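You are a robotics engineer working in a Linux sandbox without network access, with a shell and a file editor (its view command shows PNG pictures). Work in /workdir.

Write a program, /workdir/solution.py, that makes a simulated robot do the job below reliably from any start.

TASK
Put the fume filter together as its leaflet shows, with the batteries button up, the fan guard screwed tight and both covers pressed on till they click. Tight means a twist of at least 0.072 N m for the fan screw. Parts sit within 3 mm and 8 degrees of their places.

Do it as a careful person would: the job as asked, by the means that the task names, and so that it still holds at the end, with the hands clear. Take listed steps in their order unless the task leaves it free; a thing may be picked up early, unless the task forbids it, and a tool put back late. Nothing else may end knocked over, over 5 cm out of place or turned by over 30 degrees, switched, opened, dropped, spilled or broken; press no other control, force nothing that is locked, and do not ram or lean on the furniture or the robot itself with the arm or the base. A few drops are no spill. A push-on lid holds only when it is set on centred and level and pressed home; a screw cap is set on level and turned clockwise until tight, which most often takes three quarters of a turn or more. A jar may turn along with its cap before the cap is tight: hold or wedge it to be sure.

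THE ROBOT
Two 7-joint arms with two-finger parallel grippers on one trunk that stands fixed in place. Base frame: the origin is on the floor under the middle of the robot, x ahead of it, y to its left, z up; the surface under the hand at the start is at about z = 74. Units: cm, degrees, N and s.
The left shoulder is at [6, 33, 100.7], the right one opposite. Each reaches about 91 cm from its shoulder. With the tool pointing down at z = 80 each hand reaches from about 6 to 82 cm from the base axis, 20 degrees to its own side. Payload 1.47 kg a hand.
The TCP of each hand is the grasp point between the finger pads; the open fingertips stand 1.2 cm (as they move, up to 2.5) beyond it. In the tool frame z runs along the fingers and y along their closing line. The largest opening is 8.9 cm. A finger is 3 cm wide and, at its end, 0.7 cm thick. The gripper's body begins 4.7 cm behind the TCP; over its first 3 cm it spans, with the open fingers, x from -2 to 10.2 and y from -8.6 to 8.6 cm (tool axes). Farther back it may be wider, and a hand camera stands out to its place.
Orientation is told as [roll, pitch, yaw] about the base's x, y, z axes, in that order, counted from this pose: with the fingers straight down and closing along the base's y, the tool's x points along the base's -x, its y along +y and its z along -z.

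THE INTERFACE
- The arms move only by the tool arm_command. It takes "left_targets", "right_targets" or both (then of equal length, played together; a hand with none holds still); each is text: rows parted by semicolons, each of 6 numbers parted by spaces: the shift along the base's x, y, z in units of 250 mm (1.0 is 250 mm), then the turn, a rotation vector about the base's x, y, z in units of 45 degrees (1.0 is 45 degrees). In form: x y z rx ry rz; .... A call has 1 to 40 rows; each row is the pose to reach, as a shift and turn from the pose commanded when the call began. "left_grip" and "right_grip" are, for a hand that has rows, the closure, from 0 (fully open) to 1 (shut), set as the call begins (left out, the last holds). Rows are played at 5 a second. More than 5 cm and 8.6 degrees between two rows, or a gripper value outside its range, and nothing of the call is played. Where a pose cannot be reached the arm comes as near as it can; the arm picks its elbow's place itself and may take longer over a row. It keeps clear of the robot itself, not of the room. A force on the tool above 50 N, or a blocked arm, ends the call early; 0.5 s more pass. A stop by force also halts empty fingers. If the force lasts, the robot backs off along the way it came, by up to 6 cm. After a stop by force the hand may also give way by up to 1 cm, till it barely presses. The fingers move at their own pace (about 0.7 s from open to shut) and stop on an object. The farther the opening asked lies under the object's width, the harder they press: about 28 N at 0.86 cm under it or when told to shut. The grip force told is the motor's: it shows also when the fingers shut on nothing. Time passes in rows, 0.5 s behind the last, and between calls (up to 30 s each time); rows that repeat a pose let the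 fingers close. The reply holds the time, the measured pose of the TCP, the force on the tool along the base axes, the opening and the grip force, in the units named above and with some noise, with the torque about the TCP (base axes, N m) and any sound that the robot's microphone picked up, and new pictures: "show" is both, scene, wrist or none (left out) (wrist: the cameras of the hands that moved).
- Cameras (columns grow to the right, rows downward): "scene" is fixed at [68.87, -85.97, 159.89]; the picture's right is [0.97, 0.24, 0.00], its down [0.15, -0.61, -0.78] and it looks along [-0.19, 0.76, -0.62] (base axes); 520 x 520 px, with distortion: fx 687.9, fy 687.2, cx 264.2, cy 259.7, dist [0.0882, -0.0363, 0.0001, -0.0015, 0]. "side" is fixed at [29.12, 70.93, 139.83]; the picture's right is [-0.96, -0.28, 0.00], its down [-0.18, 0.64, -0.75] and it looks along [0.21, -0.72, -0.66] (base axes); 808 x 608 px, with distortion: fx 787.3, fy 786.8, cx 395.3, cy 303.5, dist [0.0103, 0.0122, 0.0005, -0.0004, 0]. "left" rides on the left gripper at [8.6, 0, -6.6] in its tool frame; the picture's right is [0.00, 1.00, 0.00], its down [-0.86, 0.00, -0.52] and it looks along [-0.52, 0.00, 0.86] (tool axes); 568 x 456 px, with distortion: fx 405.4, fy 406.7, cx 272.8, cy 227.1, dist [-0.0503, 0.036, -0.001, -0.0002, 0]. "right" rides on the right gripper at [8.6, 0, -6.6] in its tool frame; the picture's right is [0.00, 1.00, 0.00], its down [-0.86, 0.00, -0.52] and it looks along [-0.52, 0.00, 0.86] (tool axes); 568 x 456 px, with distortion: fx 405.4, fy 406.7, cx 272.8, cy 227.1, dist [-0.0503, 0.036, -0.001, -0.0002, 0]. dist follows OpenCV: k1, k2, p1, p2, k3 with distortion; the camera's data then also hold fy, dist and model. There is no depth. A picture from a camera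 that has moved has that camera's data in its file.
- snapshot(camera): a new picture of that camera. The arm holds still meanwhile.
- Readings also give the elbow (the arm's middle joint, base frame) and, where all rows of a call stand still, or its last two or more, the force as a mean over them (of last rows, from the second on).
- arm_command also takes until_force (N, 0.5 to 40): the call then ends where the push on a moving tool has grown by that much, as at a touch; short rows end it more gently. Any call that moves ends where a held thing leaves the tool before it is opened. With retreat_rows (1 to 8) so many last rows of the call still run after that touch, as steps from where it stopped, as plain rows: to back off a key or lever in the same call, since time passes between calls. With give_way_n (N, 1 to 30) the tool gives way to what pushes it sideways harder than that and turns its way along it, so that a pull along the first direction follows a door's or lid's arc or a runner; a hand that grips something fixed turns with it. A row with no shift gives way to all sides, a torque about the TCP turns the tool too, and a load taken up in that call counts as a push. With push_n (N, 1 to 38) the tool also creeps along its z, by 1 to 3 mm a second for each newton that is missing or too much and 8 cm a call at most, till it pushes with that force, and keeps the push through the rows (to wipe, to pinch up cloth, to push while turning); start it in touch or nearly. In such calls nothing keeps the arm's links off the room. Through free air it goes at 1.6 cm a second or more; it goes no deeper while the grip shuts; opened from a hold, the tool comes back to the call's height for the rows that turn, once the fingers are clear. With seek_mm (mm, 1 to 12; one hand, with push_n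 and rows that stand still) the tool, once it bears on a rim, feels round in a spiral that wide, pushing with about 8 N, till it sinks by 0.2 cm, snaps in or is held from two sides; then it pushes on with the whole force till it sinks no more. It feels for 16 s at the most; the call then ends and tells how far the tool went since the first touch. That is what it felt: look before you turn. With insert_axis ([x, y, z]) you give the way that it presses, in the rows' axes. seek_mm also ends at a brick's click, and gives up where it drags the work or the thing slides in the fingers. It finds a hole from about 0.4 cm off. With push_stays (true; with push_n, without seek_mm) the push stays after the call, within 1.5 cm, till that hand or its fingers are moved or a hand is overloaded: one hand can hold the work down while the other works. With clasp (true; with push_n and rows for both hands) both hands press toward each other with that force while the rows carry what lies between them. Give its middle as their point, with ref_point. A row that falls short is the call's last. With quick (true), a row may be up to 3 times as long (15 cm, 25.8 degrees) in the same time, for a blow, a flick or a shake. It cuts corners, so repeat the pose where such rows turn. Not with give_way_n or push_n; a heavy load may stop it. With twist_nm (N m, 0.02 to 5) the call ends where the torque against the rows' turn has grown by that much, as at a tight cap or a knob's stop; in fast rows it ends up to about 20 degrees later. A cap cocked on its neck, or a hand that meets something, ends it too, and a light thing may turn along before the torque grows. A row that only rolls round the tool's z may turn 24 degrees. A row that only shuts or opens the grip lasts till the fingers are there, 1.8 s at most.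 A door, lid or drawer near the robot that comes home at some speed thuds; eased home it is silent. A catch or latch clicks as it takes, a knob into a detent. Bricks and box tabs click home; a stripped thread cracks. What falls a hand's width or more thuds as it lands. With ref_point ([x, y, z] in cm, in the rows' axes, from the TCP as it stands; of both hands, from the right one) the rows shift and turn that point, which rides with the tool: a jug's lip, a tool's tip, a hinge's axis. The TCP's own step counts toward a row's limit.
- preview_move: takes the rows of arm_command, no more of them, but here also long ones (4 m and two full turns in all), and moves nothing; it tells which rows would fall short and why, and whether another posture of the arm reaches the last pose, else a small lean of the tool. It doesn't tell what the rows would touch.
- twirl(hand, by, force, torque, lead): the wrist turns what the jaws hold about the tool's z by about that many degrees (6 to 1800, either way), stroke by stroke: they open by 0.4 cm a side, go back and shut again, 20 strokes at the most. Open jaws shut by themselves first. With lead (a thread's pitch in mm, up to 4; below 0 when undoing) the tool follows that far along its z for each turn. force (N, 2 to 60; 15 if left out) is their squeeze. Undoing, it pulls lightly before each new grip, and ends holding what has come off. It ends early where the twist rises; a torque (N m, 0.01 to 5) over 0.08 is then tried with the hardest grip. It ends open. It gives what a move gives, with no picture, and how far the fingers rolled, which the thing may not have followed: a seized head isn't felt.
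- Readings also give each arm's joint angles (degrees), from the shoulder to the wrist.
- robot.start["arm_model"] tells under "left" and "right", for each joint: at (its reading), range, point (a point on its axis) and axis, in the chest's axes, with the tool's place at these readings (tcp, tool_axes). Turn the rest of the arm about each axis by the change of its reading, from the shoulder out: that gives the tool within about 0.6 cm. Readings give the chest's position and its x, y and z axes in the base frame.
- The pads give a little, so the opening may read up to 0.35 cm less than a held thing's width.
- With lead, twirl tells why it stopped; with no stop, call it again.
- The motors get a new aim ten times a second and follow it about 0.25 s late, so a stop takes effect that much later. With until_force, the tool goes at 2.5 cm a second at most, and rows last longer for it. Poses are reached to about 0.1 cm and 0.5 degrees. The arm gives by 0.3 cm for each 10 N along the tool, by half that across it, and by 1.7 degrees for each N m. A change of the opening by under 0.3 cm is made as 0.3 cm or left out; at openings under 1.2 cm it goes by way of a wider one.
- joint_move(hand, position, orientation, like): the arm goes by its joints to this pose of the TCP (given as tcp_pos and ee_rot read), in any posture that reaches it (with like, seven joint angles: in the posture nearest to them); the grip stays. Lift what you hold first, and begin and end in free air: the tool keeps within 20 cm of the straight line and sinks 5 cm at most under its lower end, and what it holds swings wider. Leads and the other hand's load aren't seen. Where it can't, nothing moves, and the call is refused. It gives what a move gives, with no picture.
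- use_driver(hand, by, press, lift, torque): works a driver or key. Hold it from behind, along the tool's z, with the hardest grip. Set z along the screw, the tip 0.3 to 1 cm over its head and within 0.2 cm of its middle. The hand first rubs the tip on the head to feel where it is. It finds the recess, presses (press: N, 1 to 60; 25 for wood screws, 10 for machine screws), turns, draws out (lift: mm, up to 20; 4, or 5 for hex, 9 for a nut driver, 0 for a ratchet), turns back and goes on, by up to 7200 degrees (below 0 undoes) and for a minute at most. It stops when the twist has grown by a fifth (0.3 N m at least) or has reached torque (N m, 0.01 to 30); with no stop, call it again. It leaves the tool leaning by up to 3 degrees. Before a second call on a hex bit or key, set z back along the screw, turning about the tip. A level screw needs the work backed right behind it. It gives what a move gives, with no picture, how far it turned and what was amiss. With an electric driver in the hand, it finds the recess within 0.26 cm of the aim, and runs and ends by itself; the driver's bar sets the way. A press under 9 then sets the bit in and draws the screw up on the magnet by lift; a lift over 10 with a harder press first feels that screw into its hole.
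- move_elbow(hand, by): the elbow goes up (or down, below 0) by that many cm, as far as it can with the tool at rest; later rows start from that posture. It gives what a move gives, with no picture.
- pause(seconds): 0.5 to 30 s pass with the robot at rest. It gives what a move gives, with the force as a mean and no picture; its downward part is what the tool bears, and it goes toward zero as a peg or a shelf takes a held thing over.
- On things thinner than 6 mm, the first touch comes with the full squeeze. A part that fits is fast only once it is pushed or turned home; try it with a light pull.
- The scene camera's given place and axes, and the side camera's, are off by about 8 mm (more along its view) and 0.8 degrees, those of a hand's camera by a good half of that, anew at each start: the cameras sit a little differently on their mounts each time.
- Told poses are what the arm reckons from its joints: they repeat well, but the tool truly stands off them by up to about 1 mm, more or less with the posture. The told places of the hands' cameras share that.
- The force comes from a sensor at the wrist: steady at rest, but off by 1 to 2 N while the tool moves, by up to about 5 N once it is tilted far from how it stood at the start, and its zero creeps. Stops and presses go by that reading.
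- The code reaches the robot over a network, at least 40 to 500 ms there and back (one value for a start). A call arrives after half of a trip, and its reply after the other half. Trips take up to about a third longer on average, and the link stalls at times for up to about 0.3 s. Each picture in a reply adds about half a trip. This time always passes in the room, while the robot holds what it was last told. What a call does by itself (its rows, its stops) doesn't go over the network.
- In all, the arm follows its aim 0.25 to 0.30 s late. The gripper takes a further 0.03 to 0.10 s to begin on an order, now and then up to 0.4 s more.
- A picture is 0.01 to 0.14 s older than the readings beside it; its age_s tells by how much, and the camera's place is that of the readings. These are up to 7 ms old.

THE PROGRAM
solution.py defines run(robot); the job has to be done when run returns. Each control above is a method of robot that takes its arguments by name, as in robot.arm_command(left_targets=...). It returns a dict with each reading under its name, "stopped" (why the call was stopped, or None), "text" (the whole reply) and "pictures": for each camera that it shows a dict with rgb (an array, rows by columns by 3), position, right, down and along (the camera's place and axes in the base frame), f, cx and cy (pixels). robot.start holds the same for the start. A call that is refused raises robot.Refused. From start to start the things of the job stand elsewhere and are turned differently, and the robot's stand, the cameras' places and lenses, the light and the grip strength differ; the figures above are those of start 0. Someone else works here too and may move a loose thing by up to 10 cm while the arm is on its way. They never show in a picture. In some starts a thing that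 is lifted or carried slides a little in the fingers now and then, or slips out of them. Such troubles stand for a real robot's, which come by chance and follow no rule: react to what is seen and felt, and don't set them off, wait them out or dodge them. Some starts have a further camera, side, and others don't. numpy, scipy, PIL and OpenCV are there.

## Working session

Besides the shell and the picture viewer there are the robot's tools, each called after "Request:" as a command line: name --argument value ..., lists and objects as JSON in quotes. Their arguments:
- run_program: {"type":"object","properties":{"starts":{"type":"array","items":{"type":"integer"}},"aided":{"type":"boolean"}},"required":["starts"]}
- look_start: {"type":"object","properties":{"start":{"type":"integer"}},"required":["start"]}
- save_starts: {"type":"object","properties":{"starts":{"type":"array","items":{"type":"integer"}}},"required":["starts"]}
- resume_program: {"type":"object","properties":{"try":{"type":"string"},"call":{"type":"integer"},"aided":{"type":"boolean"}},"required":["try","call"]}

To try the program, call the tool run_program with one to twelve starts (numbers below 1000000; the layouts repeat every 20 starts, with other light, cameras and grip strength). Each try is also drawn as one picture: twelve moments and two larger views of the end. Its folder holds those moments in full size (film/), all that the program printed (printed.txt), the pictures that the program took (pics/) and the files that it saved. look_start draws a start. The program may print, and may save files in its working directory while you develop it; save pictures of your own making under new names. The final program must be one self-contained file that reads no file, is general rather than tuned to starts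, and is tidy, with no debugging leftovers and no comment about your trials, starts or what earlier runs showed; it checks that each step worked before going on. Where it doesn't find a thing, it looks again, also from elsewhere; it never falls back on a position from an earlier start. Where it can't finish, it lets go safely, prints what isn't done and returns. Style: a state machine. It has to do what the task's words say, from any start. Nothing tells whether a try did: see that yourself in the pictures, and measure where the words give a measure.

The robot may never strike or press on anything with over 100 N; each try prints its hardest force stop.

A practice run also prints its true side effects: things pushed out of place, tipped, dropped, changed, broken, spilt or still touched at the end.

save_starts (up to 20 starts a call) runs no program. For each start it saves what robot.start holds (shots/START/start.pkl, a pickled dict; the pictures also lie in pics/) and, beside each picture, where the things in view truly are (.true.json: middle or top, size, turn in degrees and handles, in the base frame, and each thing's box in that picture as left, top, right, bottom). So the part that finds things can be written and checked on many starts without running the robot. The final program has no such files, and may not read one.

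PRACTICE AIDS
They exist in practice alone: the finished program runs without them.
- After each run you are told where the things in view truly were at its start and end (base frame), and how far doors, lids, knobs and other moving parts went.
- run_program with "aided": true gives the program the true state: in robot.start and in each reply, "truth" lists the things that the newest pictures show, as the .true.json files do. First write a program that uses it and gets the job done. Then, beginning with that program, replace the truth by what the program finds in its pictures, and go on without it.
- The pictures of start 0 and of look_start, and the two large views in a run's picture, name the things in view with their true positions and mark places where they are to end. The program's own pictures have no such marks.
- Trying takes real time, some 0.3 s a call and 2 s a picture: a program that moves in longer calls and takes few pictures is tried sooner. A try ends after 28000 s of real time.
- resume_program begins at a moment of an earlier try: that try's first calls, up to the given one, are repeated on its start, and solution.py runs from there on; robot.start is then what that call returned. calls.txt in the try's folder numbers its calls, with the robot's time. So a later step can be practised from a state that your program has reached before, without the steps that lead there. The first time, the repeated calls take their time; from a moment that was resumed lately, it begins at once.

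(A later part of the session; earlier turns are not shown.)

```bash
cd /workdir; cat src/head.py src/a_geometry.py src/d_things.py
```

```text
"""Puts the fume filter together in the leaflet's order: batteries, dust filter, carbon cartridges,
fan, guard, screws, covers.

The hands' cameras are calibrated on the housing. Parts are found by their colours and placed by
fitting edge models to the pictures. Each one is taken by sight, measured in the fingers, lowered
into its seat by feel and looked at afterwards. The state machine is the class Job at the end.
"""
import contextlib
import copy
import enum
import functools
import itertools
import math
from dataclasses import dataclass, field, replace

import cv2
import numpy as np
from scipy import ndimage
from scipy.spatial.transform import Rotation

# --------------------------------------------------------------------------- geometry
# A pose is a 4 x 4 matrix. Lengths are in cm, angles in degrees.

X, Y, Z = np.eye(3)


def unit(v):
    v = np.asarray(v, float)
    return v / np.maximum(np.linalg.norm(v, axis=-1, keepdims=True), 1e-12)


def shift(x=0.0, y=0.0, z=0.0):
    pose = np.eye(4)
    pose[:3, 3] = x, y, z
    return pose


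def turn(axis, degrees):
    pose = np.eye(4)
    pose[:3, :3] = cv2.Rodrigues(unit(axis) * math.radians(degrees))[0]
    return pose


def nudge(step):
    """The pose of six numbers: a shift and a rotation vector."""
    pose = shift(*step[:3])
    pose[:3, :3] = cv2.Rodrigues(np.radians(step[3:]))[0]
    return pose


def rotation_vector(matrix):
    return Rotation.from_matrix(matrix[:3, :3]).as_rotvec(degrees=True)


def inverse(pose):
    back = np.eye(4)
    back[:3, :3] = pose[:3, :3].T
    back[:3, 3] = -pose[:3, :3].T @ pose[:3, 3]
    return back


def place(pose, points):
    return np.asarray(points, float) @ pose[:3, :3].T + pose[:3, 3]


def placed_at(pose, point):
    """The same orientation at another point."""
    moved = pose.copy()
    moved[:3, 3] = point
    return moved


def raised(pose, height):
    return shift(z=height) @ pose


def frame(z_axis, y_hint, origin=(0, 0, 0)):
    z_axis = unit(z_axis)
    x_axis = unit(np.cross(y_hint, z_axis))
    pose = shift(*origin)
    pose[:3, :3] = np.column_stack([x_axis, np.cross(z_axis, x_axis), z_axis])
    return pose


def angle_between(a, b):
    return math.degrees(math.acos(np.clip(np.dot(unit(a), unit(b)), -1.0, 1.0)))


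def distance(pose_a, pose_b):
    return float(np.linalg.norm(pose_a[:3, 3] - pose_b[:3, 3]))


def swivel(pose_a, pose_b):
    """The angle between the orientations of two poses."""
    return math.degrees(math.acos(np.clip(((pose_a[:3, :3] * pose_b[:3, :3]).sum() - 1) / 2, -1, 1)))


def compass(count):
    """Level unit vectors, evenly spread."""
    angles = np.linspace(0, 2 * np.pi, count, endpoint=False)
    return np.c_[np.cos(angles), np.sin(angles), np.zeros(count)]


DOWN = turn(Y, 180)  # the tool at roll, pitch and yaw zero
CUBE = np.array(list(itertools.product((-1.0, 1.0), repeat=3)))


class Boxes:
    """Oriented boxes: middles (n, 3), axes (n, 3, 3) as columns, half sizes (n, 3)."""

    def __init__(self, middles=(), axes=(), halves=()):
        self.middles = np.reshape(middles, (-1, 3)).astype(float)
        self.axes = np.reshape(axes, (-1, 3, 3)).astype(float)
        self.halves = np.reshape(halves, (-1, 3)).astype(float)

    @classmethod
    def spanning(cls, *spans):
        """Boxes along the axes, each given as (x0, x1, y0, y1, z0, z1)."""
        ends = np.reshape(spans, (-1, 3, 2))
        return cls(ends.mean(2), [np.eye(3)] * len(ends), np.abs(np.diff(ends)) / 2)

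    @classmethod
    def bar(cls, start, end, half_width, half_depth, side=X):
        """A box from one point to another, half_depth thick toward side."""
        axes = frame(np.subtract(end, start), side)[:3, :3]
        length = np.linalg.norm(np.subtract(end, start))
        return cls(np.add(start, end) / 2, axes, (half_width, half_depth, length / 2))

    @classmethod
    def rod(cls, radius, low, high):
        """A six-sided prism round the z axis."""
        slab = cls.spanning((-radius, radius, -0.5 * radius, 0.5 * radius, low, high))
        return slab + slab.at(turn(Z, 60)) + slab.at(turn(Z, 120))

    def __add__(self, other):
        return Boxes(np.r_[self.middles, other.middles], np.r_[self.axes, other.axes],
                     np.r_[self.halves, other.halves])

    def at(self, pose):
        return Boxes(place(pose, self.middles), pose[:3, :3] @ self.axes, self.halves)

    def grown(self, margin):
        return Boxes(self.middles, self.axes, self.halves + margin)

    def corners(self):
        return self.middles[:, None] + (CUBE * self.halves[:, None]) @ self.axes.swapaxes(1, 2)

    def gap(self, other, far=3.0):
        """The least distance to the other boxes, up to far; below zero where they overlap."""
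        apart = other.middles[None] - self.middles[:, None]
        spans = [np.abs(b.axes) @ b.halves[..., None] for b in (self, other)]
        near = (np.abs(apart) < spans[0][:, None, :, 0] + spans[1][None, :, :, 0] + far).all(2)
        mine, theirs = np.nonzero(near)
        if not len(mine):
            return far
        a, b = self.axes[mine].swapaxes(1, 2), other.axes[theirs].swapaxes(1, 2)
        crossed = unit(np.cross(a[:, :, None], b[:, None]).reshape(-1, 9, 3) + 1e-9)
        tests = np.concatenate([a, b, crossed], 1)
        gaps = (np.abs(tests @ apart[mine, theirs][..., None])
                - np.abs(tests @ self.axes[mine]) @ self.halves[mine][..., None]
                - np.abs(tests @ other.axes[theirs]) @ other.halves[theirs][..., None])
        return min(far, float(gaps.max(1).min()))

    def crossings(self, starts, ways):
        """For each box and line, at which multiples of its way the line enters and leaves the box."""
        origin, ray = (starts - self.middles[:, None]) @ self.axes, ways @ self.axes
        ray = np.where(np.abs(ray) < 1e-9, 1e-9, ray)
        one, two = (-self.halves[:, None] - origin) / ray, (self.halves[:, None] - origin) / ray
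        return np.minimum(one, two).max(2), np.maximum(one, two).min(2)

    def hide(self, eye, points):
        """Which points lie behind or in one of the boxes, as seen from eye."""
        enter, leave = self.crossings(eye, points - eye)
        return ((enter < leave) & (enter < 1) & (leave > 0)).any(0)

    def tops(self, points):
        """How high the boxes reach on the plumb line through each point."""
        enter, leave = self.crossings(points, Z[None])
        return points[:, 2] + np.where(enter < leave, leave, -np.inf).max(0)

# --------------------------------------------------------------------------- the things
# The housing's frame lies in the middle of its deck, with x toward the fan.

DECK = 78.5  # the height at which the search for the housing begins
BOARD_TOP, TABLE_TOP, COLLAR, GUARD_TOP = -3.6, -4.5, 0.4, 1.73
FAN_X, SCREW_Y, WELL_X, WELL_Y = 5.5, 2.7, -7.4, 1.2
SLOTS = ((-4.4, 1.08), (-2.5, 1.68), (-0.3, 1.68))
SLOT_LENGTH = 4.68


def housing_edges():
    edges = Edges.rectangle(np.zeros(3), 18.4, 8.0) + Edges.ring(FAN_X * X, 1.99, 1)
    for side in (-1, 1):
        edges += Edges.ring(np.array([FAN_X, side * SCREW_Y, 0]), 0.245, 1)
        edges += Edges.ring(np.array([WELL_X, side * WELL_Y, COLLAR]), 0.935, 1)
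    for x, width in SLOTS:
        edges += Edges.rectangle(np.array([x, 0, COLLAR]), width, SLOT_LENGTH, 1)
    return edges


HOUSING_EDGES = housing_edges()
HOUSING_BOXES = Boxes.spanning((-9.2, 9.2, -4, 4, BOARD_TOP, 0), (-5.2, 1.0, -2.6, 2.6, 0, COLLAR),
                               (-8.7, -6.1, -2.45, 2.45, 0, COLLAR),
                               (2.65, 8.35, -2, 2, 0, COLLAR), (4, 7, -3.75, 3.75, 0, COLLAR))
BOARD = (-33, 33, -22, 11)
BOARD_BOXES = Boxes.spanning((*BOARD, TABLE_TOP, BOARD_TOP))
BENCH_BOXES = BOARD_BOXES + Boxes.spanning((-80, 80, -60, 60, -12, TABLE_TOP))
UNSEEN_BOXES = Boxes.spanning(  # whatever else may lie beyond the board's ends
    (-80, BOARD[0] - 4, -30, 20, TABLE_TOP, -0.3), (BOARD[1] + 4, 80, -30, 20, TABLE_TOP, -0.3))
BLOCK_BOXES = Boxes.spanning(  # the wooden blocks that are fixed to the board
    (-10.05, 10.05, -3.5, -1.5, BOARD_TOP, -2.9), (-10.05, 10.05, 1.5, 3.5, BOARD_TOP, -2.9),
    (-8.7, -6.7, -4.85, 4.85, BOARD_TOP, -2.9), (6.7, 8.7, -4.85, 4.85, BOARD_TOP, -2.9),
    (13.6, 19.4, -9.7, -7.3, BOARD_TOP, -2.3), (25.3, 27.7, -10.7, -8.3, BOARD_TOP, -0.6),
    (-27.7, -27.05, -7.2, -4.8, BOARD_TOP, -2.5), (-25.95, -25.3, -7.2, -4.8, BOARD_TOP, -2.5))
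RACK = shift(16.5, -8.5, -2.3)  # the top of the block in whose holes a screw stands upright
RACK_HOLES = np.array([(-1.7, 0, 0), (1.7, 0, 0)])
RACK_EDGES = sum((Edges.ring(hole, 0.295, 1) for hole in RACK_HOLES), Edges.rectangle(0 * Z, 5.8, 2.4)).at(RACK)
STAND_EDGES = (Edges.ring(0 * Z, 0.33, 1) + Edges.rectangle(0 * Z, 2.4, 2.4)).at(shift(26.5, -9.5, -0.6))
LEAFLET_WIDTH, LEAFLET_LENGTH, LEAFLET_SLOPE = 42.0, 30.0, 62.0
LEAFLET_BOXES = Boxes.spanning((-LEAFLET_WIDTH / 2, LEAFLET_WIDTH / 2, 0, LEAFLET_LENGTH, -1.5, 0))


@dataclass(eq=False)
class Grip:
    """A way to hold a part: the tool's pose in its frame, with the fingertips level with the
    point that is gripped; they go from least to most deeper."""
    pose: np.ndarray
    width: float
    least: float
    most: float
    cost: float
    fits: bool = False  # good for fitting the part into its seat

    @property
    def tilt(self):
        return angle_between(self.pose[:3, 2], -Z)

    def tool(self, depth):
        return self.pose @ shift(z=depth - fingertip(self.width))


def approach(across, tilt, offset=0.0, height=0.0, skew=0.0, lean=0.0):
    """The tool on an upright part: closing along one of its axes, tilted about that axis, turned by
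    skew and tilted again by lean. It passes the point at a height on the part's axis by offset."""
    return frame(-Z, across, height * Z) @ turn(Y, -tilt) @ turn(Z, skew) @ turn(Y, -lean) @ shift(-offset)


@dataclass(eq=False)
class Kind:
    name: str
    count: int
    size: tuple
    colours: tuple  # names of Shades, the most telling first
    edges: Edges
    skin: np.ndarray
    boxes: Boxes
    turns: list  # the rotations that leave it the same
    rests: list  # the rotations in which it stays on a level surface, the handiest first
    grips: list
    tell: Edges = Edges()  # the edges that tell its top from its foot
    trust: float = 0.15    # how much its colours count against its edges
    bulk: Boxes = None     # of a hollow part, what nothing can reach into

    @property
    def is_round(self):
        return self.turns is ROUND

    def hull(self):
        """The points on which it may rest."""
        return self.edges.points[::1 + len(self.edges.points) // 250]

    def resting(self, rest):
        """Its pose over a level surface on which it rests in this rotation."""
        return raised(rest, -place(rest, self.edges.points)[:, 2].min())


UPRIGHT, FLAT, ON_EDGE, UPSIDE_DOWN = np.eye(4), turn(Y, 90), turn(X, 90), turn(X, 180)
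ROUND = [turn(Z, yaw) for yaw in range(0, 360, 15)]
HALF_TURN = [UPRIGHT, turn(Z, 180)]
ANY_END = HALF_TURN + [UPSIDE_DOWN, turn(Y, 180)]
HEAD, SCREW_TIP = 1.05, -1.3  # the middle of a screw's head and its tip, along the screw


def block_grips(size, bite, fitting, axes=(0, 1)):
    """Grips of a block, at least bite deep; fitting gives the cost of each axis that may fit it."""
    least, most = bite - size[2] / 2, min(size[2] / 2, 2.4 - size[2] / 2)
    grips = [Grip(approach((X, Y)[axis], 0, offset), size[axis], least, most,
                  fitting.get(axis, 0.5) + abs(offset), axis in fitting)
             for axis in axes for offset in (0, 0.4, -0.4)]
    poses = [(approach((X, Y)[axis], side * tilt, offset), 1 + tilt / 30 + abs(offset))
             for axis in axes for side in (1, -1) for offset in (0, 0.6, -0.6)
             for tilt in (20, 35, 45, 60, 90, 120, 135, 180)]
    poses += [(approach((X, Y)[axis], 90, skew=skew, lean=lean), 5 + abs(lean) / 30)
              for axis in axes for skew in (90, -90) for lean in (0, 20, -20)]
    for pose, cost in poses:
        _, width, length = np.abs(pose[:3, :3].T) @ size
        grips.append(Grip(pose, width, bite - length / 2, min(0.6, 3.4 - length / 2), cost))
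    return grips


def screw_grips():
    """With its head in the pads' corner, a screw goes in one move from lying to upright in the rack;
    from there it is fitted by its head from above. The other grips only move it."""
    grips = [Grip(approach(Y, tilt, -1.17, HEAD), 0.9, 0.15, 0.3, abs(tilt - 30) / 20, True)
             for tilt in (24, 28, 33, 38)]
    grips += [Grip(approach(Y, 0, 0, HEAD), 0.9, 0.2, 0.27, 0, True)]
    slants = [(0, offset) for offset in (0, 0.8, -0.8, 1.25, -1.25)] + [
        (side * lean, side * 1.15) for lean in (12, 24, 40, 56) for side in (1, -1)]
    for (lean, offset), side in itertools.product(slants, (1, -1)):
        cost = 1 + abs(lean) / 20 + abs(offset) / 4
        grips += [Grip(approach(Y, side * 84, offset, HEAD, skew, lean), 0.9, 0.1, 0.47, cost + abs(skew) / 15)
                  for skew in (0, 20, -20, 40, -40)]
        grips += [Grip(approach(Y, 84, offset, 0, side * 90, lean), 2.6, 0.1, 0.47, cost + 4)]
    for height, side, skew in itertools.product((-0.8, -1.5, -2.2), (1, -1), (0, 20, -20, 40, -40)):  # by the shank
        grips += [Grip(approach(Y, side * 84, 0, height, skew), 0.48, -0.3, 0.4, 3 - height + abs(skew) / 15)]
    return grips


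def block(name, count, size, colours, turns, bite, fitting, marks=Edges(), rounding=0.02):
    rests = [UPRIGHT, FLAT, ON_EDGE] + [UPSIDE_DOWN] * (turns is HALF_TURN)
    return Kind(name, count, size, colours, Edges.box(np.subtract(size, rounding)) + marks, box_skin(size),
                Boxes(np.zeros(3), np.eye(3), np.array(size) / 2), turns, rests, block_grips(size, bite, fitting))


def cap(name, size, colours, bite, fitting, marks=Edges()):
    hollow = Edges.rectangle(-size[2] / 2 * Z, size[0] - 0.45, size[1] - 0.45, 1, -Z)
    top = Boxes((size[2] / 2 - 0.22) * Z, np.eye(3), (size[0] / 2, size[1] / 2, 0.22))
    solid = block(name, 1, size, colours, HALF_TURN, bite, fitting, marks, (0.04, 0.04, 0.07))
    return replace(solid, tell=hollow, bulk=top)


def opening_edges(top, *rings):
    """The openings in the top of the fan or its guard."""
    edges = Edges.ring(top * Z, 2.1, 1)
    for radius, dark in rings:
        edges += Edges.ring(top * Z, radius, dark)
    for side in (-1, 1):
        edges += Edges.ring(np.array([0, side * SCREW_Y, top]), 0.305, 1)
    return edges


BATTERY = Kind("battery", 2, (1.8, 1.8, 5.2), ("green",),
               Edges.cylinder(0.88, -2.55, 2.39) + Edges.ring(2.45 * Z, 0.69),
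               round_skin(0.9, -2.6, 2.45, ends=False),
               Boxes.rod(0.88, -2.6, 2.42) + Boxes.spanning((-0.28, 0.28, -0.28, 0.28, 2.3, 2.6)), ROUND,
               [UPRIGHT, FLAT, UPSIDE_DOWN], block_grips((1.8, 1.8, 5.2), 1.0, {1: 0}, (1,)),
               tell=Edges.ring(2.6 * Z, 0.28, rim=True) + Edges.wall(0.28, 2.45, 2.6))
FILTER = block("yellow filter", 1, (1.0, 4.6, 5.2), ("yellow",), ANY_END, 1.0, {0: 0, 1: 0.6})
FILTER.skin = FILTER.skin[(np.abs(FILTER.skin[:, 0, 1:]) > (1.9, 2.2)).any(1)]  # its frame alone is yellow
CARTRIDGE = block("carbon cartridge", 2, (1.6, 4.6, 5.2), ("dark",), ANY_END, 1.0, {1: 0})
FAN = block("fan", 1, (5.0, 6.8, 1.4), ("orange", "dark"), HALF_TURN, 0.6, {0: 0, 1: 0.2}, opening_edges(0.7))
GUARD = cap("fan guard", (5.6, 7.4, 0.9), ("grille",), 0.45, {0: 0, 1: 0.2},
            opening_edges(0.45, (1.73, -1), (1.5, 1), (1.17, -1), (0.95, 1)))
GUARD.skin = round_skin(2.0, -0.45, 0.45)[-12:]  # the grille alone tells it from the table
BLUE_COVER = cap("blue cover", (6.7, 5.7, 2.4), ("blue",), 1.0, {1: 0})
GREEN_COVER = cap("green cover", (3.1, 5.4, 2.4), ("green",), 1.0, {1: 0})
HEAD_EDGES = Edges.cylinder(0.45, 0.82, 1.28, 0.1)
SHANK_EDGES = (Edges.wall(0.24, -1.2, 0.8, spacing=0.12) + Edges.ring(SCREW_TIP * Z, 0.16, normal=-Z, rim=True)
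               + Edges(core=Boxes.rod(0.39, 0.84, 1.26)))
SCREW = Kind("screw", 2, (0.9, 0.9, 2.6), ("shiny",), HEAD_EDGES + SHANK_EDGES,
             np.r_[round_skin(0.45, 0.8, 1.3, 0.2), round_skin(0.24, SCREW_TIP, 0.8, 0.2, False)],
             Boxes.rod(0.45, 0.8, 1.3) + Boxes.rod(0.24, SCREW_TIP, 0.8), ROUND,
             [turn(Y, 84), UPSIDE_DOWN], screw_grips(), trust=0.3)


def driver_edges():
    """The handle is square with round corners, black between a yellow collar and cap; the bit is dark."""
    def body(heights, radii, outs, borders):
        return Edges.skin(np.multiply.outer(radii, outs) + np.multiply.outer(heights, Z)[:, None], borders)

    outs = compass(36)
    square = outs / (np.abs(outs) ** 2.8).sum(1, keepdims=True) ** (1 / 2.8) * (0.96, 1.02, 1)
    handle = body([-0.25, 0.05, 0.3, 0.77, 1.0, 1.25, 1.5, 1.8, 2.1, 2.4, 2.7, 3.0, 3.3, 3.6,
                   3.95, 4.25, 4.45, 4.6, 4.69, 4.74],
                  [1.24, 1.34, 1.31, 1.25, 1.32, 1.41, 1.47, 1.54, 1.57, 1.59, 1.59, 1.59, 1.59, 1.6,
                   1.61, 1.53, 1.34, 1.07, 0.58, 0.02], square, {3: 1, 14: -1})
    shaft = body(np.r_[-4.6, np.arange(-4.35, -0.3, 0.27)], [0.1] + [0.28] * 5 + [0.26] * 10, outs, {5: -1})
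    return (handle + shaft + Edges.ring(-0.25 * Z, 1.3, normal=-Z, rim=True)
            + Edges(core=Boxes.rod(1.05, -0.2, 4.4) + Boxes.rod(1.33, 1.9, 4.1)))


DRIVER_TIP = -4.75
DRIVER = Kind("screwdriver", 1, (3.1, 3.3, 9.5), ("yellow", "dark"), driver_edges(),
              np.r_[round_skin(1.6, 1.3, 4.6, 0.6), round_skin(1.3, -0.25, 1.3, 0.6, False)],
              Boxes.rod(1.7, 1.4, 4.75) + Boxes.rod(1.35, -0.3, 1.4) + Boxes.rod(0.3, DRIVER_TIP, -0.3),
              [UPRIGHT], [turn(axis, 88) for axis in (Y, X, -Y, -X)],
              [Grip(approach(across, tilt, 0, 2.9), 3.3, 1.0 - abs(tilt) / 60,
                    2.2 - abs(tilt) / 40, abs(tilt) / 20, abs(tilt) < 90)
               for across in (X, Y, -X, -Y) for tilt in (0, 30, -30, 45, -45, 60, -60, 90, -90)])
KINDS = (DRIVER, FAN, BLUE_COVER, GREEN_COVER, GUARD, BATTERY, CARTRIDGE, FILTER, SCREW)  # as searched for
STAND = shift(26.5, -9.5, BOARD_TOP - DRIVER_TIP)


@dataclass(eq=False)
class Part:
    kind: Kind
    pose: np.ndarray
    fitted: bool = False

    @property
    def boxes(self):
        return self.kind.boxes.at(self.pose)


@dataclass(eq=False)
class Step:
    """A part goes into its seat, which is given in the housing's frame."""
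    kind: Kind
    seat: np.ndarray
    entry: float                  # how far over its seat the part meets the rim
    slack: float                  # how far over the place of letting go it counts as inside
    fall: float = 0.0             # how far over its seat it is let go
    floor: float = COLLAR + 0.05  # the height that the fingers stay over
    holder: Edges = None          # the block that has the seat, unless the housing has it
    part: Part = None             # the part, once it is in the seat
    tight: bool = False           # of a screw
    presses: int = 0              # how often the part was pressed on from above


def leaflet_steps():
    blocks = [(BATTERY, WELL_X, side * WELL_Y) for side in (1, -1)]
    blocks += [(kind, x, 0) for kind, (x, _) in zip((FILTER, CARTRIDGE, CARTRIDGE), SLOTS)]
    return ([Step(kind, shift(x, y, -0.6), 3.6, 2.8) for kind, x, y in blocks]
            + [Step(FAN, shift(FAN_X, 0, 0.7), 0.4, 0.17), Step(GUARD, shift(FAN_X, 0, 1.28), 0.57, 0.17)]
            + [Step(SCREW, shift(FAN_X, side * SCREW_Y, 1.2), GUARD_TOP + 0.1, 0.3) for side in (1, -1)]
            + [Step(DRIVER, STAND, 3.0, 1.0, holder=STAND_EDGES),
               Step(BLUE_COVER, shift(-2.1, 0, 1.2), 2.0, 0.22), Step(GREEN_COVER, shift(WELL_X, 0, 1.2), 1.85, 0.22)])


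RACK_STEPS = [Step(SCREW, RACK @ shift(*hole), 1.3, 0.3, 0.55, BOARD_TOP, RACK_EDGES) for hole in RACK_HOLES]
```

```bash
cd /workdir; cat src/g_planning.py
```

```text
# --------------------------------------------------------------------------- planning

TRAVEL_HEIGHT = 6.7  # over the board: clear of any part that stands on it
CARRYING_STEP = 3.0  # from one row to the next


class Space:
    """The room that one hand has among the things."""

    def __init__(self, world, hand, without=None):
        self.world, self.hand = world, hand
        self.things = world.things(without) + world.obstacles
        if not any(part.kind is DRIVER for part in world.parts):
            self.things += DRIVER.boxes.at(world.housing @ STAND)
        self.solids = self.things + (BENCH_BOXES + UNSEEN_BOXES).at(world.housing) + TRUNK
        self.bulky = self.things + OTHER_SHOULDER[hand].grown(3)

    def room(self, tool, width, load=Boxes(), enough=1.0):
        """The gap that hand, load and arm keep beyond their margins; -inf out of reach."""
        reached = posture(self.hand, tool)
        if reached is None:
            return -math.inf
        width = round(width, 1)
        room = (finger_boxes(width) + load).at(tool).gap(self.things, enough)
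        if room > 0:
            room = min(room, hand_boxes(width).at(tool).gap(self.solids, enough + 0.4) - 0.4)
        if room > 0:
            room = min(room, arm_boxes(reached[1], tool).gap(self.bulky, enough + 1) - 1)
        return room

    def room_along(self, poses, width, load=Boxes()):
        room = 1.0
        for pose in poses:
            room = min(room, self.room(pose, width, load))
            if room <= 0:
                break
        return room

    def arc(self, start, end, count):
        """So many poses on the tool's way from start to end when the joints turn evenly."""
        first, last = (posture(self.hand, pose)[0] for pose in (start, end))
        return [forward(self.hand, first + share * (last - first))[0] for share in np.arange(1, count + 1) / count]

    def between(self, start, end):
        """Poses on the straight way from start to end, turning as the joints would;
        None where the arm cannot follow them."""
        if any(posture(self.hand, pose) is None for pose in (start, end)):
            return None
        count = math.ceil(max(distance(start, end) / CARRYING_STEP, 1e-6))
        while True:
            poses = [placed_at(turned, shifted[:3, 3]) for turned, shifted
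                     in zip(self.arc(start, end, count)[:-1], straight(start, end, count))] + [end]
            swing = max(swivel(a, b) for a, b in zip([start] + poses, poses))
            if swing < 8:
                break
            count = math.ceil(count * swing / 7.5)
        postures = [posture(self.hand, pose) for pose in [start] + poses]
        if any(reached is None for reached in postures):
            return None
        return poses if np.abs(np.diff([angles for angles, _ in postures], axis=0)).max() < 30 else None

    def swings(self, start, leg, width):
        """As few poses of a leg as will do when the joints swing from each to the next."""
        arc, half = self.arc(start, leg[-1], len(leg)), len(leg) // 2
        if not half or (min(pose[2, 3] for pose in arc) > min(start[2, 3], leg[-1][2, 3]) - 0.8
                        and max(map(distance, arc, leg)) < 14
                        and self.room_along(arc, width) > 0.7 * self.room_along(leg, width)):
            return leg[-1:]
        return self.swings(start, leg[:half], width) + self.swings(leg[half - 1], leg[half:], width)

    def route(self, start, end, width, load=Boxes()):
        """Legs of poses that lead from start to end over the things, or None."""
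        if posture(self.hand, end) is None:
            return None
        wanted = 0.7 * max(0.01, min(self.room(pose, width, load) for pose in (start, end)))
        shoulder = np.array([6.0, 33 * SIDE[self.hand], 0.0])
        low = [(finger_boxes(round(width, 1)) + load).at(pose).corners()[..., 2].min()
               for pose in (start, end)]
        for rise, back in sorted(itertools.product((0, 3, 6, 10, 15), (0, 4, 9, 16)), key=sum):
            level = self.world.level(BOARD_TOP + TRAVEL_HEIGHT + rise)
            stops = [raised(pose, max(0.0, level - under)) for pose, under in zip((start, end), low)]
            stops = [shift(*back * unit((shoulder - pose[:3, 3]) * (1, 0.5, 0))) @ pose for pose in stops]
            legs = [self.between(a, b) for a, b in zip([start] + stops, stops + [end])
                    if not np.allclose(a, b, atol=1e-3)]
            if None not in legs and all(self.room_along(leg, width, load) >= wanted for leg in legs):
                return legs
        return None


def straight(start, end, count):
    """So many poses on the shortest way from start to end, the last at end."""
    spin, way = rotation_vector(end @ inverse(start)), end[:3, 3] - start[:3, 3]
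    return [placed_at(nudge(np.r_[0, 0, 0, spin * share]) @ start, start[:3, 3] + way * share)
            for share in np.arange(1, count + 1) / count]


def squared(kind, hold):
    """How a part at this pose in the tool ends up once the pads have centred and aligned it."""
    own = np.abs(hold[1, :3]).argmax()
    across = kind.is_round and abs(hold[1, 2]) < 0.75
    old = hold[:3, 2 if kind.is_round else own]
    new = old * (1, 0, 1) if across else Y * np.sign(old[1])
    point = place(hold, HEAD * Z * (kind is SCREW and across))
    return shift(*point * (1, 0, 1)) @ turn(np.cross(old, new) + 1e-12, angle_between(old, new)) @ shift(*-point) @ hold


@dataclass
class Transfer:
    """How one hand takes a part and puts it somewhere."""
    hand: str
    part: Part
    grip: Grip
    pose: np.ndarray  # the part's pose, or a turn of it that looks the same
    take: np.ndarray  # the tool's pose when the fingers shut
    opening: float
    cost: float
    goal: np.ndarray = None  # where the part is to be let go, in the housing's frame

    @property
    def hold(self):
        return squared(self.part.kind, inverse(self.take) @ self.pose)


class Planner:
    """Finds grips and places for one part."""

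    def __init__(self, world, part, tools):
        self.world, self.part, self.kind, self.tools = world, part, part.kind, tools
        self.spaces = {hand: Space(world, hand, part) for hand in HANDS}

    def deepest(self, pose, grip, floor=None):
        """How deep the fingers may go on the part at a pose before they meet the floor under it."""
        tool, width = pose @ grip.tool(0), round(grip.width, 1)
        if tool[2, 2] > -0.3:
            return -math.inf
        tips = (finger_boxes(width) + finger_boxes(min(OPEN, width + 1))).at(tool).corners()[::2].reshape(-1, 3)
        gap = (tips[:, 2] - (floor or self.world.floor(tips, self.part))).min()
        return min(grip.most, (gap - (0.0 if self.kind is SCREW else 0.17)) / -tool[2, 2])

    def hover(self, take, opening):
        """The tool's pose from which the part is looked at first."""
        hover = take @ shift(z=-6.5)
        lowest = finger_boxes(round(opening, 1)).at(hover).corners()[..., 2].min()
        return raised(hover, max(0.0, self.world.level(BOARD_TOP + TRAVEL_HEIGHT) - lowest))

    def room_to_take(self, hand, take, width, opening):
        space = self.spaces[hand]
        return min(space.room_along([take] + straight(take, self.hover(take, opening), 3), opening),
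                   0.2 + space.room_along([take, raised(take, 3.0)], width))

    def effort(self, hand, pose):
        """A cost for poses far from where the hand is, near the end of its reach, or tried in vain."""
        angles = posture(hand, pose)[0]
        tight = np.clip(1 - np.minimum(angles - JOINT_RANGE[:, 0], JOINT_RANGE[:, 1] - angles) / 15, 0, 1)
        now = self.tools[hand]
        vain = sum(0.3 + (distance(pose, tried.take) < 1.5 and swivel(pose, tried.take) < 20)
                   for tried in self.world.mishaps if tried.hand == hand)
        return 0.6 * tight.sum() + min(distance(pose, now), 10) / 60 + min(swivel(pose, now), 90) / 300 + vain

    def taking(self, hand, pose, grip, most):
        """The best way to take the part at a pose with a grip, at most so deep; None if there is none."""
        ways = []
        if self.kind.is_round and abs(pose[2, 2]) < 0.99:
            pose = frame(pose[:3, 2], np.cross(Z, pose[:3, 2]), pose[:3, 3])
        for variant in (pose @ spin for spin in self.kind.turns):
            roll = abs(variant[2] @ grip.pose[:, 1])
            if roll > (0.3 if self.kind.is_round else 0.45):
                continue
            depth = min(most, self.deepest(variant, grip))
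            if depth < grip.least:
                continue
            take = variant @ grip.tool(depth)
            span = 2 * np.abs(place(inverse(take) @ variant, self.kind.hull)[:, 1]).max()
            for spare in (1.8, 0.9):
                opening = min(OPEN, max(grip.width, span) + spare)
                room = self.room_to_take(hand, take, grip.width, opening)
                if room > 0.2:
                    cost = grip.cost + 2.8 - room - spare + most - depth + 3 * roll + self.effort(hand, take)
                    ways.append(Transfer(hand, self.part, grip, variant, take, opening, cost))
                if room > 0.2 or room == -math.inf:
                    break
        return cheapest(ways)

    def putting(self, transfer, goals):
        """The transfer with the best of the goals, or None where the hand has no room at any."""
        space, hold, width, ways = self.spaces[transfer.hand], transfer.hold, transfer.grip.width, []
        for goal in goals:
            put = goal @ inverse(hold)
            above = straight(put, raised(put, 3.5 + self.kind.size[2]), 3)
            room = min(space.room(put, width), space.room_along([put] + above, min(OPEN, width + 0.7)))
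            if room > 0.08:
                ways.append(replace(transfer, goal=inverse(self.world.housing) @ goal,
                                    cost=transfer.cost + 1 - room + self.effort(transfer.hand, put) / 2))
        return cheapest(ways)

    def transfers(self, pose, goals, grips, floor):
        """Transfers from a pose to one of the goals, over a floor: the best for each grip and hand."""
        for grip in sorted(grips, key=lambda grip: grip.cost):
            most = self.deepest(goals[0], grip, self.world.level(floor))
            for hand in HANDS if most >= grip.least else ():
                transfer = self.taking(hand, pose, grip, most)
                transfer = transfer and self.putting(transfer, goals)
                if transfer:
                    yield transfer

    def fitting(self, step, pose=None):
        """The best transfer straight to a step's seat, or None."""
        goal = self.world.housing @ raised(step.seat, step.fall)
        goals = [goal @ spin for spin in self.kind.turns if spin[2, 2] > 0]
        return cheapest(self.transfers(self.part.pose if pose is None else pose, goals,
                                       [grip for grip in self.kind.grips if grip.fits], step.floor))

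    def pointing(self, hand, point, hold):
        """The tool's pose that has the driver's tip at a point: upright if the arm reaches that,
        else leaning a little; None if it does not reach there."""
        inward = np.cross(point - (6, 33 * SIDE[hand], 0), Z)
        for lean in range(9):
            attitude = turn(inward, lean) @ facing(hand, 90)
            pose = placed_at(attitude, point - attitude[:3, :3] @ place(hold, DRIVER_TIP * Z))
            if self.spaces[hand].room_along([pose, raised(pose, 2.5)], DRIVER.size[1]) > 0:
                return pose
        return None

    def driving(self, screws):
        """The best way to take the driver from behind, by a hand that reaches these screws; or None."""
        ways, points = [], [place(screw, (over - SCREW_TIP) * Z) for screw in screws for over in (0.7, 2.1)]
        for hand, grip in itertools.product(HANDS, (grip for grip in DRIVER.grips if grip.tilt < 1)):
            transfer = self.part.pose[2, 2] > 0.98 and self.taking(hand, self.part.pose, grip, grip.most)
            poses = [self.pointing(hand, point, transfer.hold) for point in points] if transfer else [None]
            if all(pose is not None for pose in poses):
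                lean = max(angle_between(pose[:3, 2], -Z) for pose in poses)
                ways.append(replace(transfer, cost=transfer.cost + lean, goal=STAND))
        return cheapest(ways)

    def spots(self, rest):
        """Free places on the board for the part in a rest, the roomiest near the housing first."""
        things, found, spots = self.spaces["right"].things, [], []
        probe = Boxes.rod(0.5, 0.2, 3.0)
        reach = np.linalg.norm(place(rest, self.kind.hull)[:, :2], axis=1).max()
        for x, y in itertools.product(range(-27, 28, 3), range(-18, 8, 3)):
            spot = self.world.housing @ shift(x, y, BOARD_TOP)
            room = probe.at(spot).gap(things, 9.0) - reach
            if room > 0.6:
                found.append((math.hypot(x, y + 12) / 6 - min(room, 4.5), spot))
        for _, spot in sorted(found, key=lambda entry: entry[0]):
            if all(distance(spot, other) > 5 for other in spots):
                spots.append(spot)
        return spots[:8]

    def prospect(self, step, pose, handy):
        """What the next transfer would cost from a pose: to the seat from a handy rest, else upright."""
        if handy:
            transfer = self.fitting(step, pose)
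        else:
            transfer = cheapest(self.taking(hand, pose, grip, grip.most) for hand in HANDS
                                for grip in self.kind.grips if abs(grip.tilt - 45) < 1)
        return transfer.cost if transfer else math.inf

    def placings(self, step):
        """Groups of poses in which the part would be good to be had: one group for each spot and rest."""
        for rest in (rest for rest in self.kind.rests if rest[2, 2] > -0.5):
            for spot in self.spots(rest):
                poses = [spot @ turn(Z, yaw) @ self.kind.resting(rest) for yaw in range(0, 360, 30)]
                period = 12 if rest[2, 2] < 0.99 else 1 if self.kind.is_round else 6
                costs = [self.prospect(step, pose, rest is self.kind.rests[0]) for pose in poses[:period]]
                good = [pose for pose, cost in zip(poses, itertools.cycle(costs)) if cost < min(costs) + 0.5]
                if good:
                    yield good

    def staging(self, step):
        """A transfer to a free place from which the part is better to be had, or None."""
        grips = [grip for grip in self.kind.grips
                 if any(self.taking(hand, self.part.pose, grip, grip.most) for hand in HANDS)]
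        for goals in self.placings(step) if grips else ():
            transfer = cheapest(itertools.islice(self.transfers(self.part.pose, goals, grips, BOARD_TOP), 6))
            if transfer:
                return transfer
        return None


def cheapest(transfers):
    return min(filter(None, transfers), key=lambda transfer: transfer.cost, default=None)
```

```bash
cd /workdir; sed -n 1,330p src/i_job.py
```

```text
# --------------------------------------------------------------------------- the job

class State(enum.Enum):
    CALIBRATE = enum.auto()
    SURVEY = enum.auto()
    PLAN = enum.auto()
    TAKE = enum.auto()
    DRIVE = enum.auto()
    FIT = enum.auto()
    PRESS = enum.auto()
    CHECK = enum.auto()
    SET_DOWN = enum.auto()
    LOCATE = enum.auto()
    REVIEW = enum.auto()
    RECOVER = enum.auto()
    FINISH = enum.auto()
    END = enum.auto()


FIRST_LOOKS = ((55, -6, 32), (55, -6, 42), (55, -18, 36), (55, 8, 36), (44, 0, 36))
CALIBRATION_VIEWS = ((90, 31, 28), (0, 0, 20), (90, 0, 18), (90, 31, 19), (180, 15, 20), (270, 0, 18),
                     (0, -15, 22), (180, 35, 22), (90, 50, 20), (225, 20, 20))
SURVEY_ATTITUDES = ((90, 31), (0, 5), (90, 0))
PECKS = 0.13 * np.array([(0, 0), (-1, 0), (1, 0), (-0.3, -1), (0.3, 1), (-2, 0), (2, 0), (-1, 1), (1, -1)])
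COVERS, THIN = (BLUE_COVER, GREEN_COVER), (SCREW, DRIVER)
MOST_SETBACKS = 10             # for each step
SNUG, TIGHTENING = 0.04, 0.11  # N m: by the fingers, and by the driver
PITCH = 0.8                    # mm
MOST_OFF_AXIS = 0.9            # how far the driver may have slid off the tool's axis
TIGHT_TIP = 2.0                # the height of the driver's tip in a screw that is all the way down


class Job:
    """The state machine: each state is a method that returns the next state."""

    def __init__(self, robot):
        self.robot, self.world = robot, World()
        self.rig = Rig(robot, self.world)
        self.steps = leaflet_steps()
        self.state = State.CALIBRATE
        self.calibrated = False
        self.surveys = self.setbacks = self.redone = 0
        self.survey_due = 3                           # at so many setbacks all is looked over anew
        self.part = self.transfer = self.then = None  # what is being moved, how, and to what end
        self.detour = None                            # the step that stands a screw in the rack
        self.located = None                           # a part that was lost and has just been found again

    @property
    def arm(self):
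        return self.rig.arm

    @property
    def step(self):
        return self.detour or next((step for step in self.steps if not step.part), None)

    @property
    def loose_screws(self):
        return [step for step in self.steps if step.kind is SCREW and not step.tight]

    def planner(self, part):
        return Planner(self.world, part, {hand: arm.aim for hand, arm in self.rig.arms.items()})

    def run(self):
        while self.state is not State.END:
            checkpoint(self)  #DEV
            try:
                self.state = getattr(self, self.state.name.lower())()
            except Exception as trouble:  # whatever goes wrong, the held part is to be put down safely
                isinstance(trouble, Trouble) or note("BUG", __import__("traceback").format_exc())  #DEV
                print(f"{self.state.name.lower()}, {self.step.kind.name if self.step else 'end'}: {trouble}")
                note("TROUBLE", trouble)  #DEV
                self.setbacks += 1
                self.state = State.RECOVER
            if self.setbacks > MOST_SETBACKS and self.state is not State.END:
                self.state = State.FINISH if self.setbacks <= MOST_SETBACKS + 3 else State.END
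        self.report()

    def report(self):
        undone = [step.kind.name for step in self.steps if not step.part]
        undone += ["tightening a screw"] * len(self.loose_screws)
        print("Not done: " + ", ".join(undone) if undone else "The fume filter is put together.")

    # ----- finding things

    def calibrate(self):
        """Finds the housing, and from it how the cameras and fingers of both hands sit."""
        world, rig = self.world, self.rig
        for hand in reversed(HANDS):
            rig.arms[hand].set_opening(OPEN)
            rig.arms[hand].swing(parked(hand))
        rig.arm = rig.arms["right"]
        x, y, away = FIRST_LOOKS[self.setbacks % len(FIRST_LOOKS)]
        self.arm.swing(aimed_at(facing("right", 90, 31), np.array([x, y, DECK]), away))
        housing, match = spot_housing(self.arm.look())
        if match < 0.4:
            raise Trouble("the housing is not seen")
        world.housing, world.leaflet = housing, housing @ shift(0, 13.5, TABLE_TOP) @ turn(X, LEAFLET_SLOPE)
        for hand in HANDS:
            mount = rig.arms[hand].mount = Mount()
            poses = [aimed_at(facing(hand, yaw, pitch), world.housing[:3, 3], away + self.setbacks)
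                     for yaw, pitch, away in CALIBRATION_VIEWS]
            poses = [pose for pose in poses if Space(world, hand).room(pose, OPEN) > 0.3][:6]
            housing = calibrate(rig.views_from(hand, poses), world.housing) if poses else None
            if housing is None:
                raise Trouble("the housing is not seen clearly")
            if hand == "right":
                world.housing = housing
            mount.base = world.housing @ inverse(housing)
        self.calibrated, self.setbacks = True, 0
        return State.SURVEY

    def survey(self):
        """Looks over the whole bench, each time from other places, and takes stock of the loose parts."""
        world, rig, views, self.detour = self.world, self.rig, [], None
        yaw, pitch = SURVEY_ATTITUDES[self.surveys % len(SURVEY_ATTITUDES)]
        end = 30 + 3 * (self.surveys % 4)
        for hand in sorted(HANDS, key=lambda hand: hand != self.arm.hand):
            spots = [(-SIDE[hand] * x, y, BOARD_TOP) for y, xs in ((4, (2, 16, end)), (-13, (end, 16, 2)))
                     for x in xs]
            poses = [rig.outlook(hand, yaw, pitch, spot, 28) for spot in place(world.housing, spots)]
            views += rig.views_from(hand, [pose for pose in poses if pose is not None])
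        if self.surveys:
            world.follow(views)
        elif (foot := spot_leaflet(views, world.housing)) is not None:
            world.leaflet = foot
        self.surveys, self.survey_due, world.obstacles = self.surveys + 1, self.setbacks + 3, Boxes()
        world.parts = [part for part in world.parts if part.fitted
                       or not (part is self.part or Search(world, part.kind, views, part).misses(part.pose))]
        self.part = None
        for kind in KINDS:
            self.take_stock(kind, views)
        if world.loose(self.step.kind) or world.lying_on_housing():
            return State.PLAN
        world.mishaps.clear()
        self.part = Part(self.step.kind, world.housing @ self.step.seat)
        if self.is_seated(self.step, self.part, rig.views_of(self.part.pose[:3, 3])):
            world.parts.append(self.part)
            return State.PRESS if self.part.kind in COVERS else self.step_done()
        self.part = None
        raise Trouble("the part is not found")

    def take_stock(self, kind, views):
        """Finds the parts of a kind in the views; a doubtful find is looked at from close by."""
        world, shunned = self.world, []
        if kind is DRIVER and not any(part.kind is DRIVER for part in world.parts):
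            pose, merit = Search(world, kind, views).in_stand()
            note("driver", six(inverse(world.housing) @ pose), merit)  #DEV
            if merit > 0.3:
                world.parts.append(Part(kind, pose))
        thorough = self.surveys > 1 and kind is self.step.kind
        while sum(part.kind is kind for part in world.parts) < kind.count and len(shunned) < 3:
            found = Search(world, kind, views).best(thorough or bool(shunned), shunned)
            if not found or found[1] < 0.15:
                return
            note("found", kind.name, six(inverse(world.housing) @ found[0]), round(found[1], 2))  #DEV
            part = Part(kind, found[0])
            world.parts.append(part)
            if not (found[1] > 0.5 and world.stands_plainly(part) or self.inspect(part)):
                world.parts.remove(part)
                shunned.append(found[0])

    def inspect(self, part, point=None, away=19):
        """Looks for a part from several sides, round a point or its last known place.
        Returns whether it is found."""
        point = part.pose[:3, 3] if point is None else point
        seats = [raised(self.world.housing @ step.seat, over) for step in self.steps
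                 if step.kind is part.kind and not step.part for over in np.arange(0, step.entry, 1.4)]
        for _ in range(3):
            views = self.rig.views_of(point, away)
            search = Search(self.world, part.kind, views, part)
            hints = [pose for pose in [part.pose] + seats if np.linalg.norm(pose[:3, 3] - point) < 5]
            found = views and search.near(point, hints)
            note("inspect", part.kind.name, found and (six(inverse(self.world.housing) @ found[0]), round(found[1], 2)))  #DEV
            if not found or found[1] < (0.4 if away < 25 else 0.2):
                return False
            part.pose = search.righted(found[0], views)
            for view in views: show(view, part.kind.edges, part.pose, "inspect")  #DEV
            if away < 25 and np.linalg.norm(part.pose[:3, 3] - point) < 1.5 + max(part.kind.size) / 2:
                return True
            point, away = part.pose[:3, 3], 19
        return False

    def locate(self):
        """Finds the part in hand again: in its seat, near its last place, or by a new survey."""
        world, part, step = self.world, self.part, self.step
        seat = world.housing @ step.seat
        if part.kind is step.kind and distance(part.pose, seat) < 8:
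            views = self.rig.views_of(place(seat, part.kind.size[2] / 2 * Z))
            if self.is_seated(step, part, views):
                return State.PRESS if part.kind in COVERS else self.step_done()
        point = np.r_[part.pose[:2, 3], world.floor(part.pose[None, :3, 3], part) + 1]
        if self.inspect(part, point) or self.inspect(part, point, 32):
            self.located = part
            return State.PRESS if step.presses < 2 and self.is_stuck(step, part) else State.PLAN
        return State.SURVEY

    def is_stuck(self, step, part):
        """Whether a part stands upright in a step's seat, well past the rim."""
        pose = inverse(self.world.housing @ step.seat) @ part.pose
        return (part.kind is step.kind and part.kind not in (FAN, GUARD, SCREW, DRIVER) and pose[2, 2] > 0.99
                and np.linalg.norm(pose[:2, 3]) < 0.3 and pose[2, 3] < step.entry - 0.8)

    def is_seated(self, step, part, views):
        """Whether the views show a part in a step's seat; if so, its pose is set to that."""
        if not views:
            return False
        self.world.follow(views)
        kind, seat = part.kind, self.world.housing @ step.seat
        search = Search(self.world, kind, views, part)
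        if step in RACK_STEPS:
            seat, merit = search.in_rack() or (seat, 0.0)
            seated = merit > 0.4
        elif kind is SCREW:
            seated = self.world.has_screw(seat, views)
        elif kind is DRIVER:
            seat, merit = search.in_stand()
            seated = merit > 0.3
            note("seated?", six(inverse(self.world.housing) @ seat), round(merit, 2))  #DEV
        else:
            pose, merit = search.fitted(seat, views, (0.1, 0.1, 0.3, 1.5, 1.5, 1.5))
            off, turned = (0.22, 2.5) if kind in COVERS + (FAN, GUARD) else (0.3, 5)
            seated = merit > 0.4 and distance(pose, seat) < off and swivel(pose, seat) < turned
            note("seated?", six(inverse(seat) @ pose), round(merit, 2)); show(views[0], kind.edges, pose, "seat")  #DEV
        if seated:
            part.pose = seat
        return seated

    def review(self):
        """Sees whether the guard, or else the bare fan, is still in its seat; if not, it is to fit again."""
        stack = [step for step in self.steps if step.kind in (FAN, GUARD) and step.part][-1:]
        screws = [step for step in self.steps if step.kind is SCREW and step.part]
        views = stack and self.rig.views_of(stack[0].part.pose[:3, 3])
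        if not views or any(self.is_seated(step, step.part, views) for step in stack + screws):
            self.world.in_doubt = False
            return State.PLAN
        for step in screws:
            self.take_back(step)
        self.part, stack[0].part = stack[0].part, None
        self.part.fitted, self.world.in_doubt = False, self.part.kind is GUARD
        self.redone += 1
        return State.PLAN if self.inspect(self.part) else State.SURVEY

    def take_back(self, step):
        self.world.parts.remove(step.part)
        step.part, step.tight = None, False
        self.redone += 1

    # ----- moving a part

    def plan(self):
        """Picks a transfer: into the seat, else to a better place, else of a neighbour out of the way.
        What lies on the housing is taken first."""
        self.detour = None
        step, lying = self.step, self.world.lying_on_housing()
        if step is None:
            return State.FINISH
        if self.world.in_doubt and not lying:
            return State.REVIEW
        planners = [self.planner(part) for part in lying[:1] or self.world.loose(step.kind)]
        if not planners or self.setbacks >= self.survey_due:
            self.part = None
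            return State.SURVEY
        self.part, self.transfer = planners[0].part, None
        if self.part.kind is step.kind and (step.kind is DRIVER or not (lying[1:] or self.world.in_doubt)):
            self.plan_step(planners)
        if not self.transfer:
            self.plan_staging(planners)
        if not self.transfer:
            raise Trouble("there is no way to take the part")
        self.part = self.transfer.part
        t = self.transfer; note("plan", self.part.kind.name, t.hand, self.then.name, "rack" * bool(self.detour), "tilt", round(t.grip.tilt), "w", t.grip.width, round(t.opening, 1), "cost", round(t.cost, 2), six(inverse(self.world.housing) @ t.pose), six(t.goal))  #DEV
        return State.TAKE

    def plan_step(self, planners):
        """Looks for a transfer that does the step, or else stands its screw in the rack."""
        step = self.step
        if step.kind is DRIVER and self.loose_screws:
            self.transfer, self.then = planners[0].driving([s.part.pose for s in self.loose_screws]), State.DRIVE
        for target in [step] + (self.world.free_racks() if step.kind is SCREW else []):
            if not self.transfer:
                self.transfer, self.then = cheapest(planner.fitting(target) for planner in planners), State.FIT
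                self.detour = target if self.transfer and target is not step else None

    def plan_staging(self, planners):
        """Looks for a transfer to a free place: of the part, or else of one that may be in the way."""
        world, kind = self.world, self.part.kind
        needed = self.part.boxes + (SCREW.boxes.at(world.housing @ RACK).grown(2) if kind is SCREW else Boxes())
        gaps = {part: part.boxes.gap(needed, 5) for part in world.parts
                if not part.fitted and part.kind not in (kind, DRIVER)}
        planners = planners + [self.planner(part) for part in sorted(gaps, key=gaps.get) if gaps[part] < 4]
        stagings = (planner.staging(self.next_step(planner.part)) for planner in planners)
        self.transfer, self.then = next(filter(None, stagings), None), State.SET_DOWN

    def next_step(self, part):
        """The step that a loose part is to do next."""
        if part.kind is SCREW:
            return (self.world.free_racks(part) or RACK_STEPS)[0]
        return next(step for step in self.steps if step.kind is part.kind and not step.part)

    def sight(self, slack):
        """Looks at the part that is to be taken, and moves the grip along with it. Returns whether it is seen."""
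        transfer, view = self.transfer, self.arm.look()
        pose, merit = Search(self.world, self.part.kind, [view], self.part).track(transfer.pose, [view])
        note("sight", six(shift(*-transfer.pose[:3, 3]) @ pose @ inverse(transfer.pose) @ shift(*transfer.pose[:3, 3])), round(merit, 2)); show(view, self.part.kind.edges, pose, "sight")  #DEV
        seen = merit > (0.3 if self.part.kind is DRIVER else 0.4) and distance(pose, transfer.pose) < slack
        if seen:
            transfer.take = pose @ inverse(transfer.pose) @ transfer.take
            transfer.pose = self.part.pose = pose
        return seen

    def aim_at_rack(self):
        """Corrects the goal by a view from above: with a screw in the fingers, the rack is seen edge on."""
        world, rig, hand = self.world, self.rig, self.arm.hand
        point = (world.housing @ self.detour.seat)[:3, 3]
        poses = (rig.outlook(hand, yaw, pitch, point, 17) for pitch in (31, 10) for yaw in (90, 45, 135))
        views = rig.views_from(hand, [pose for pose in poses if pose is not None][:1])
        moved = world.holder_shift(self.detour, views) if views else None
        if moved is not None:
            self.transfer.goal = inverse(world.housing) @ moved @ world.housing @ self.transfer.goal

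    def take(self):
        """Goes to the part by sight, grips it and lifts it."""
        transfer, rig, planner = self.transfer, self.rig, self.planner(self.part)
        rig.use(transfer.hand)
        arm = self.arm
        self.world.mishaps.append(transfer)
        if self.detour:
            self.aim_at_rack()
        arm.set_opening(transfer.opening)
```

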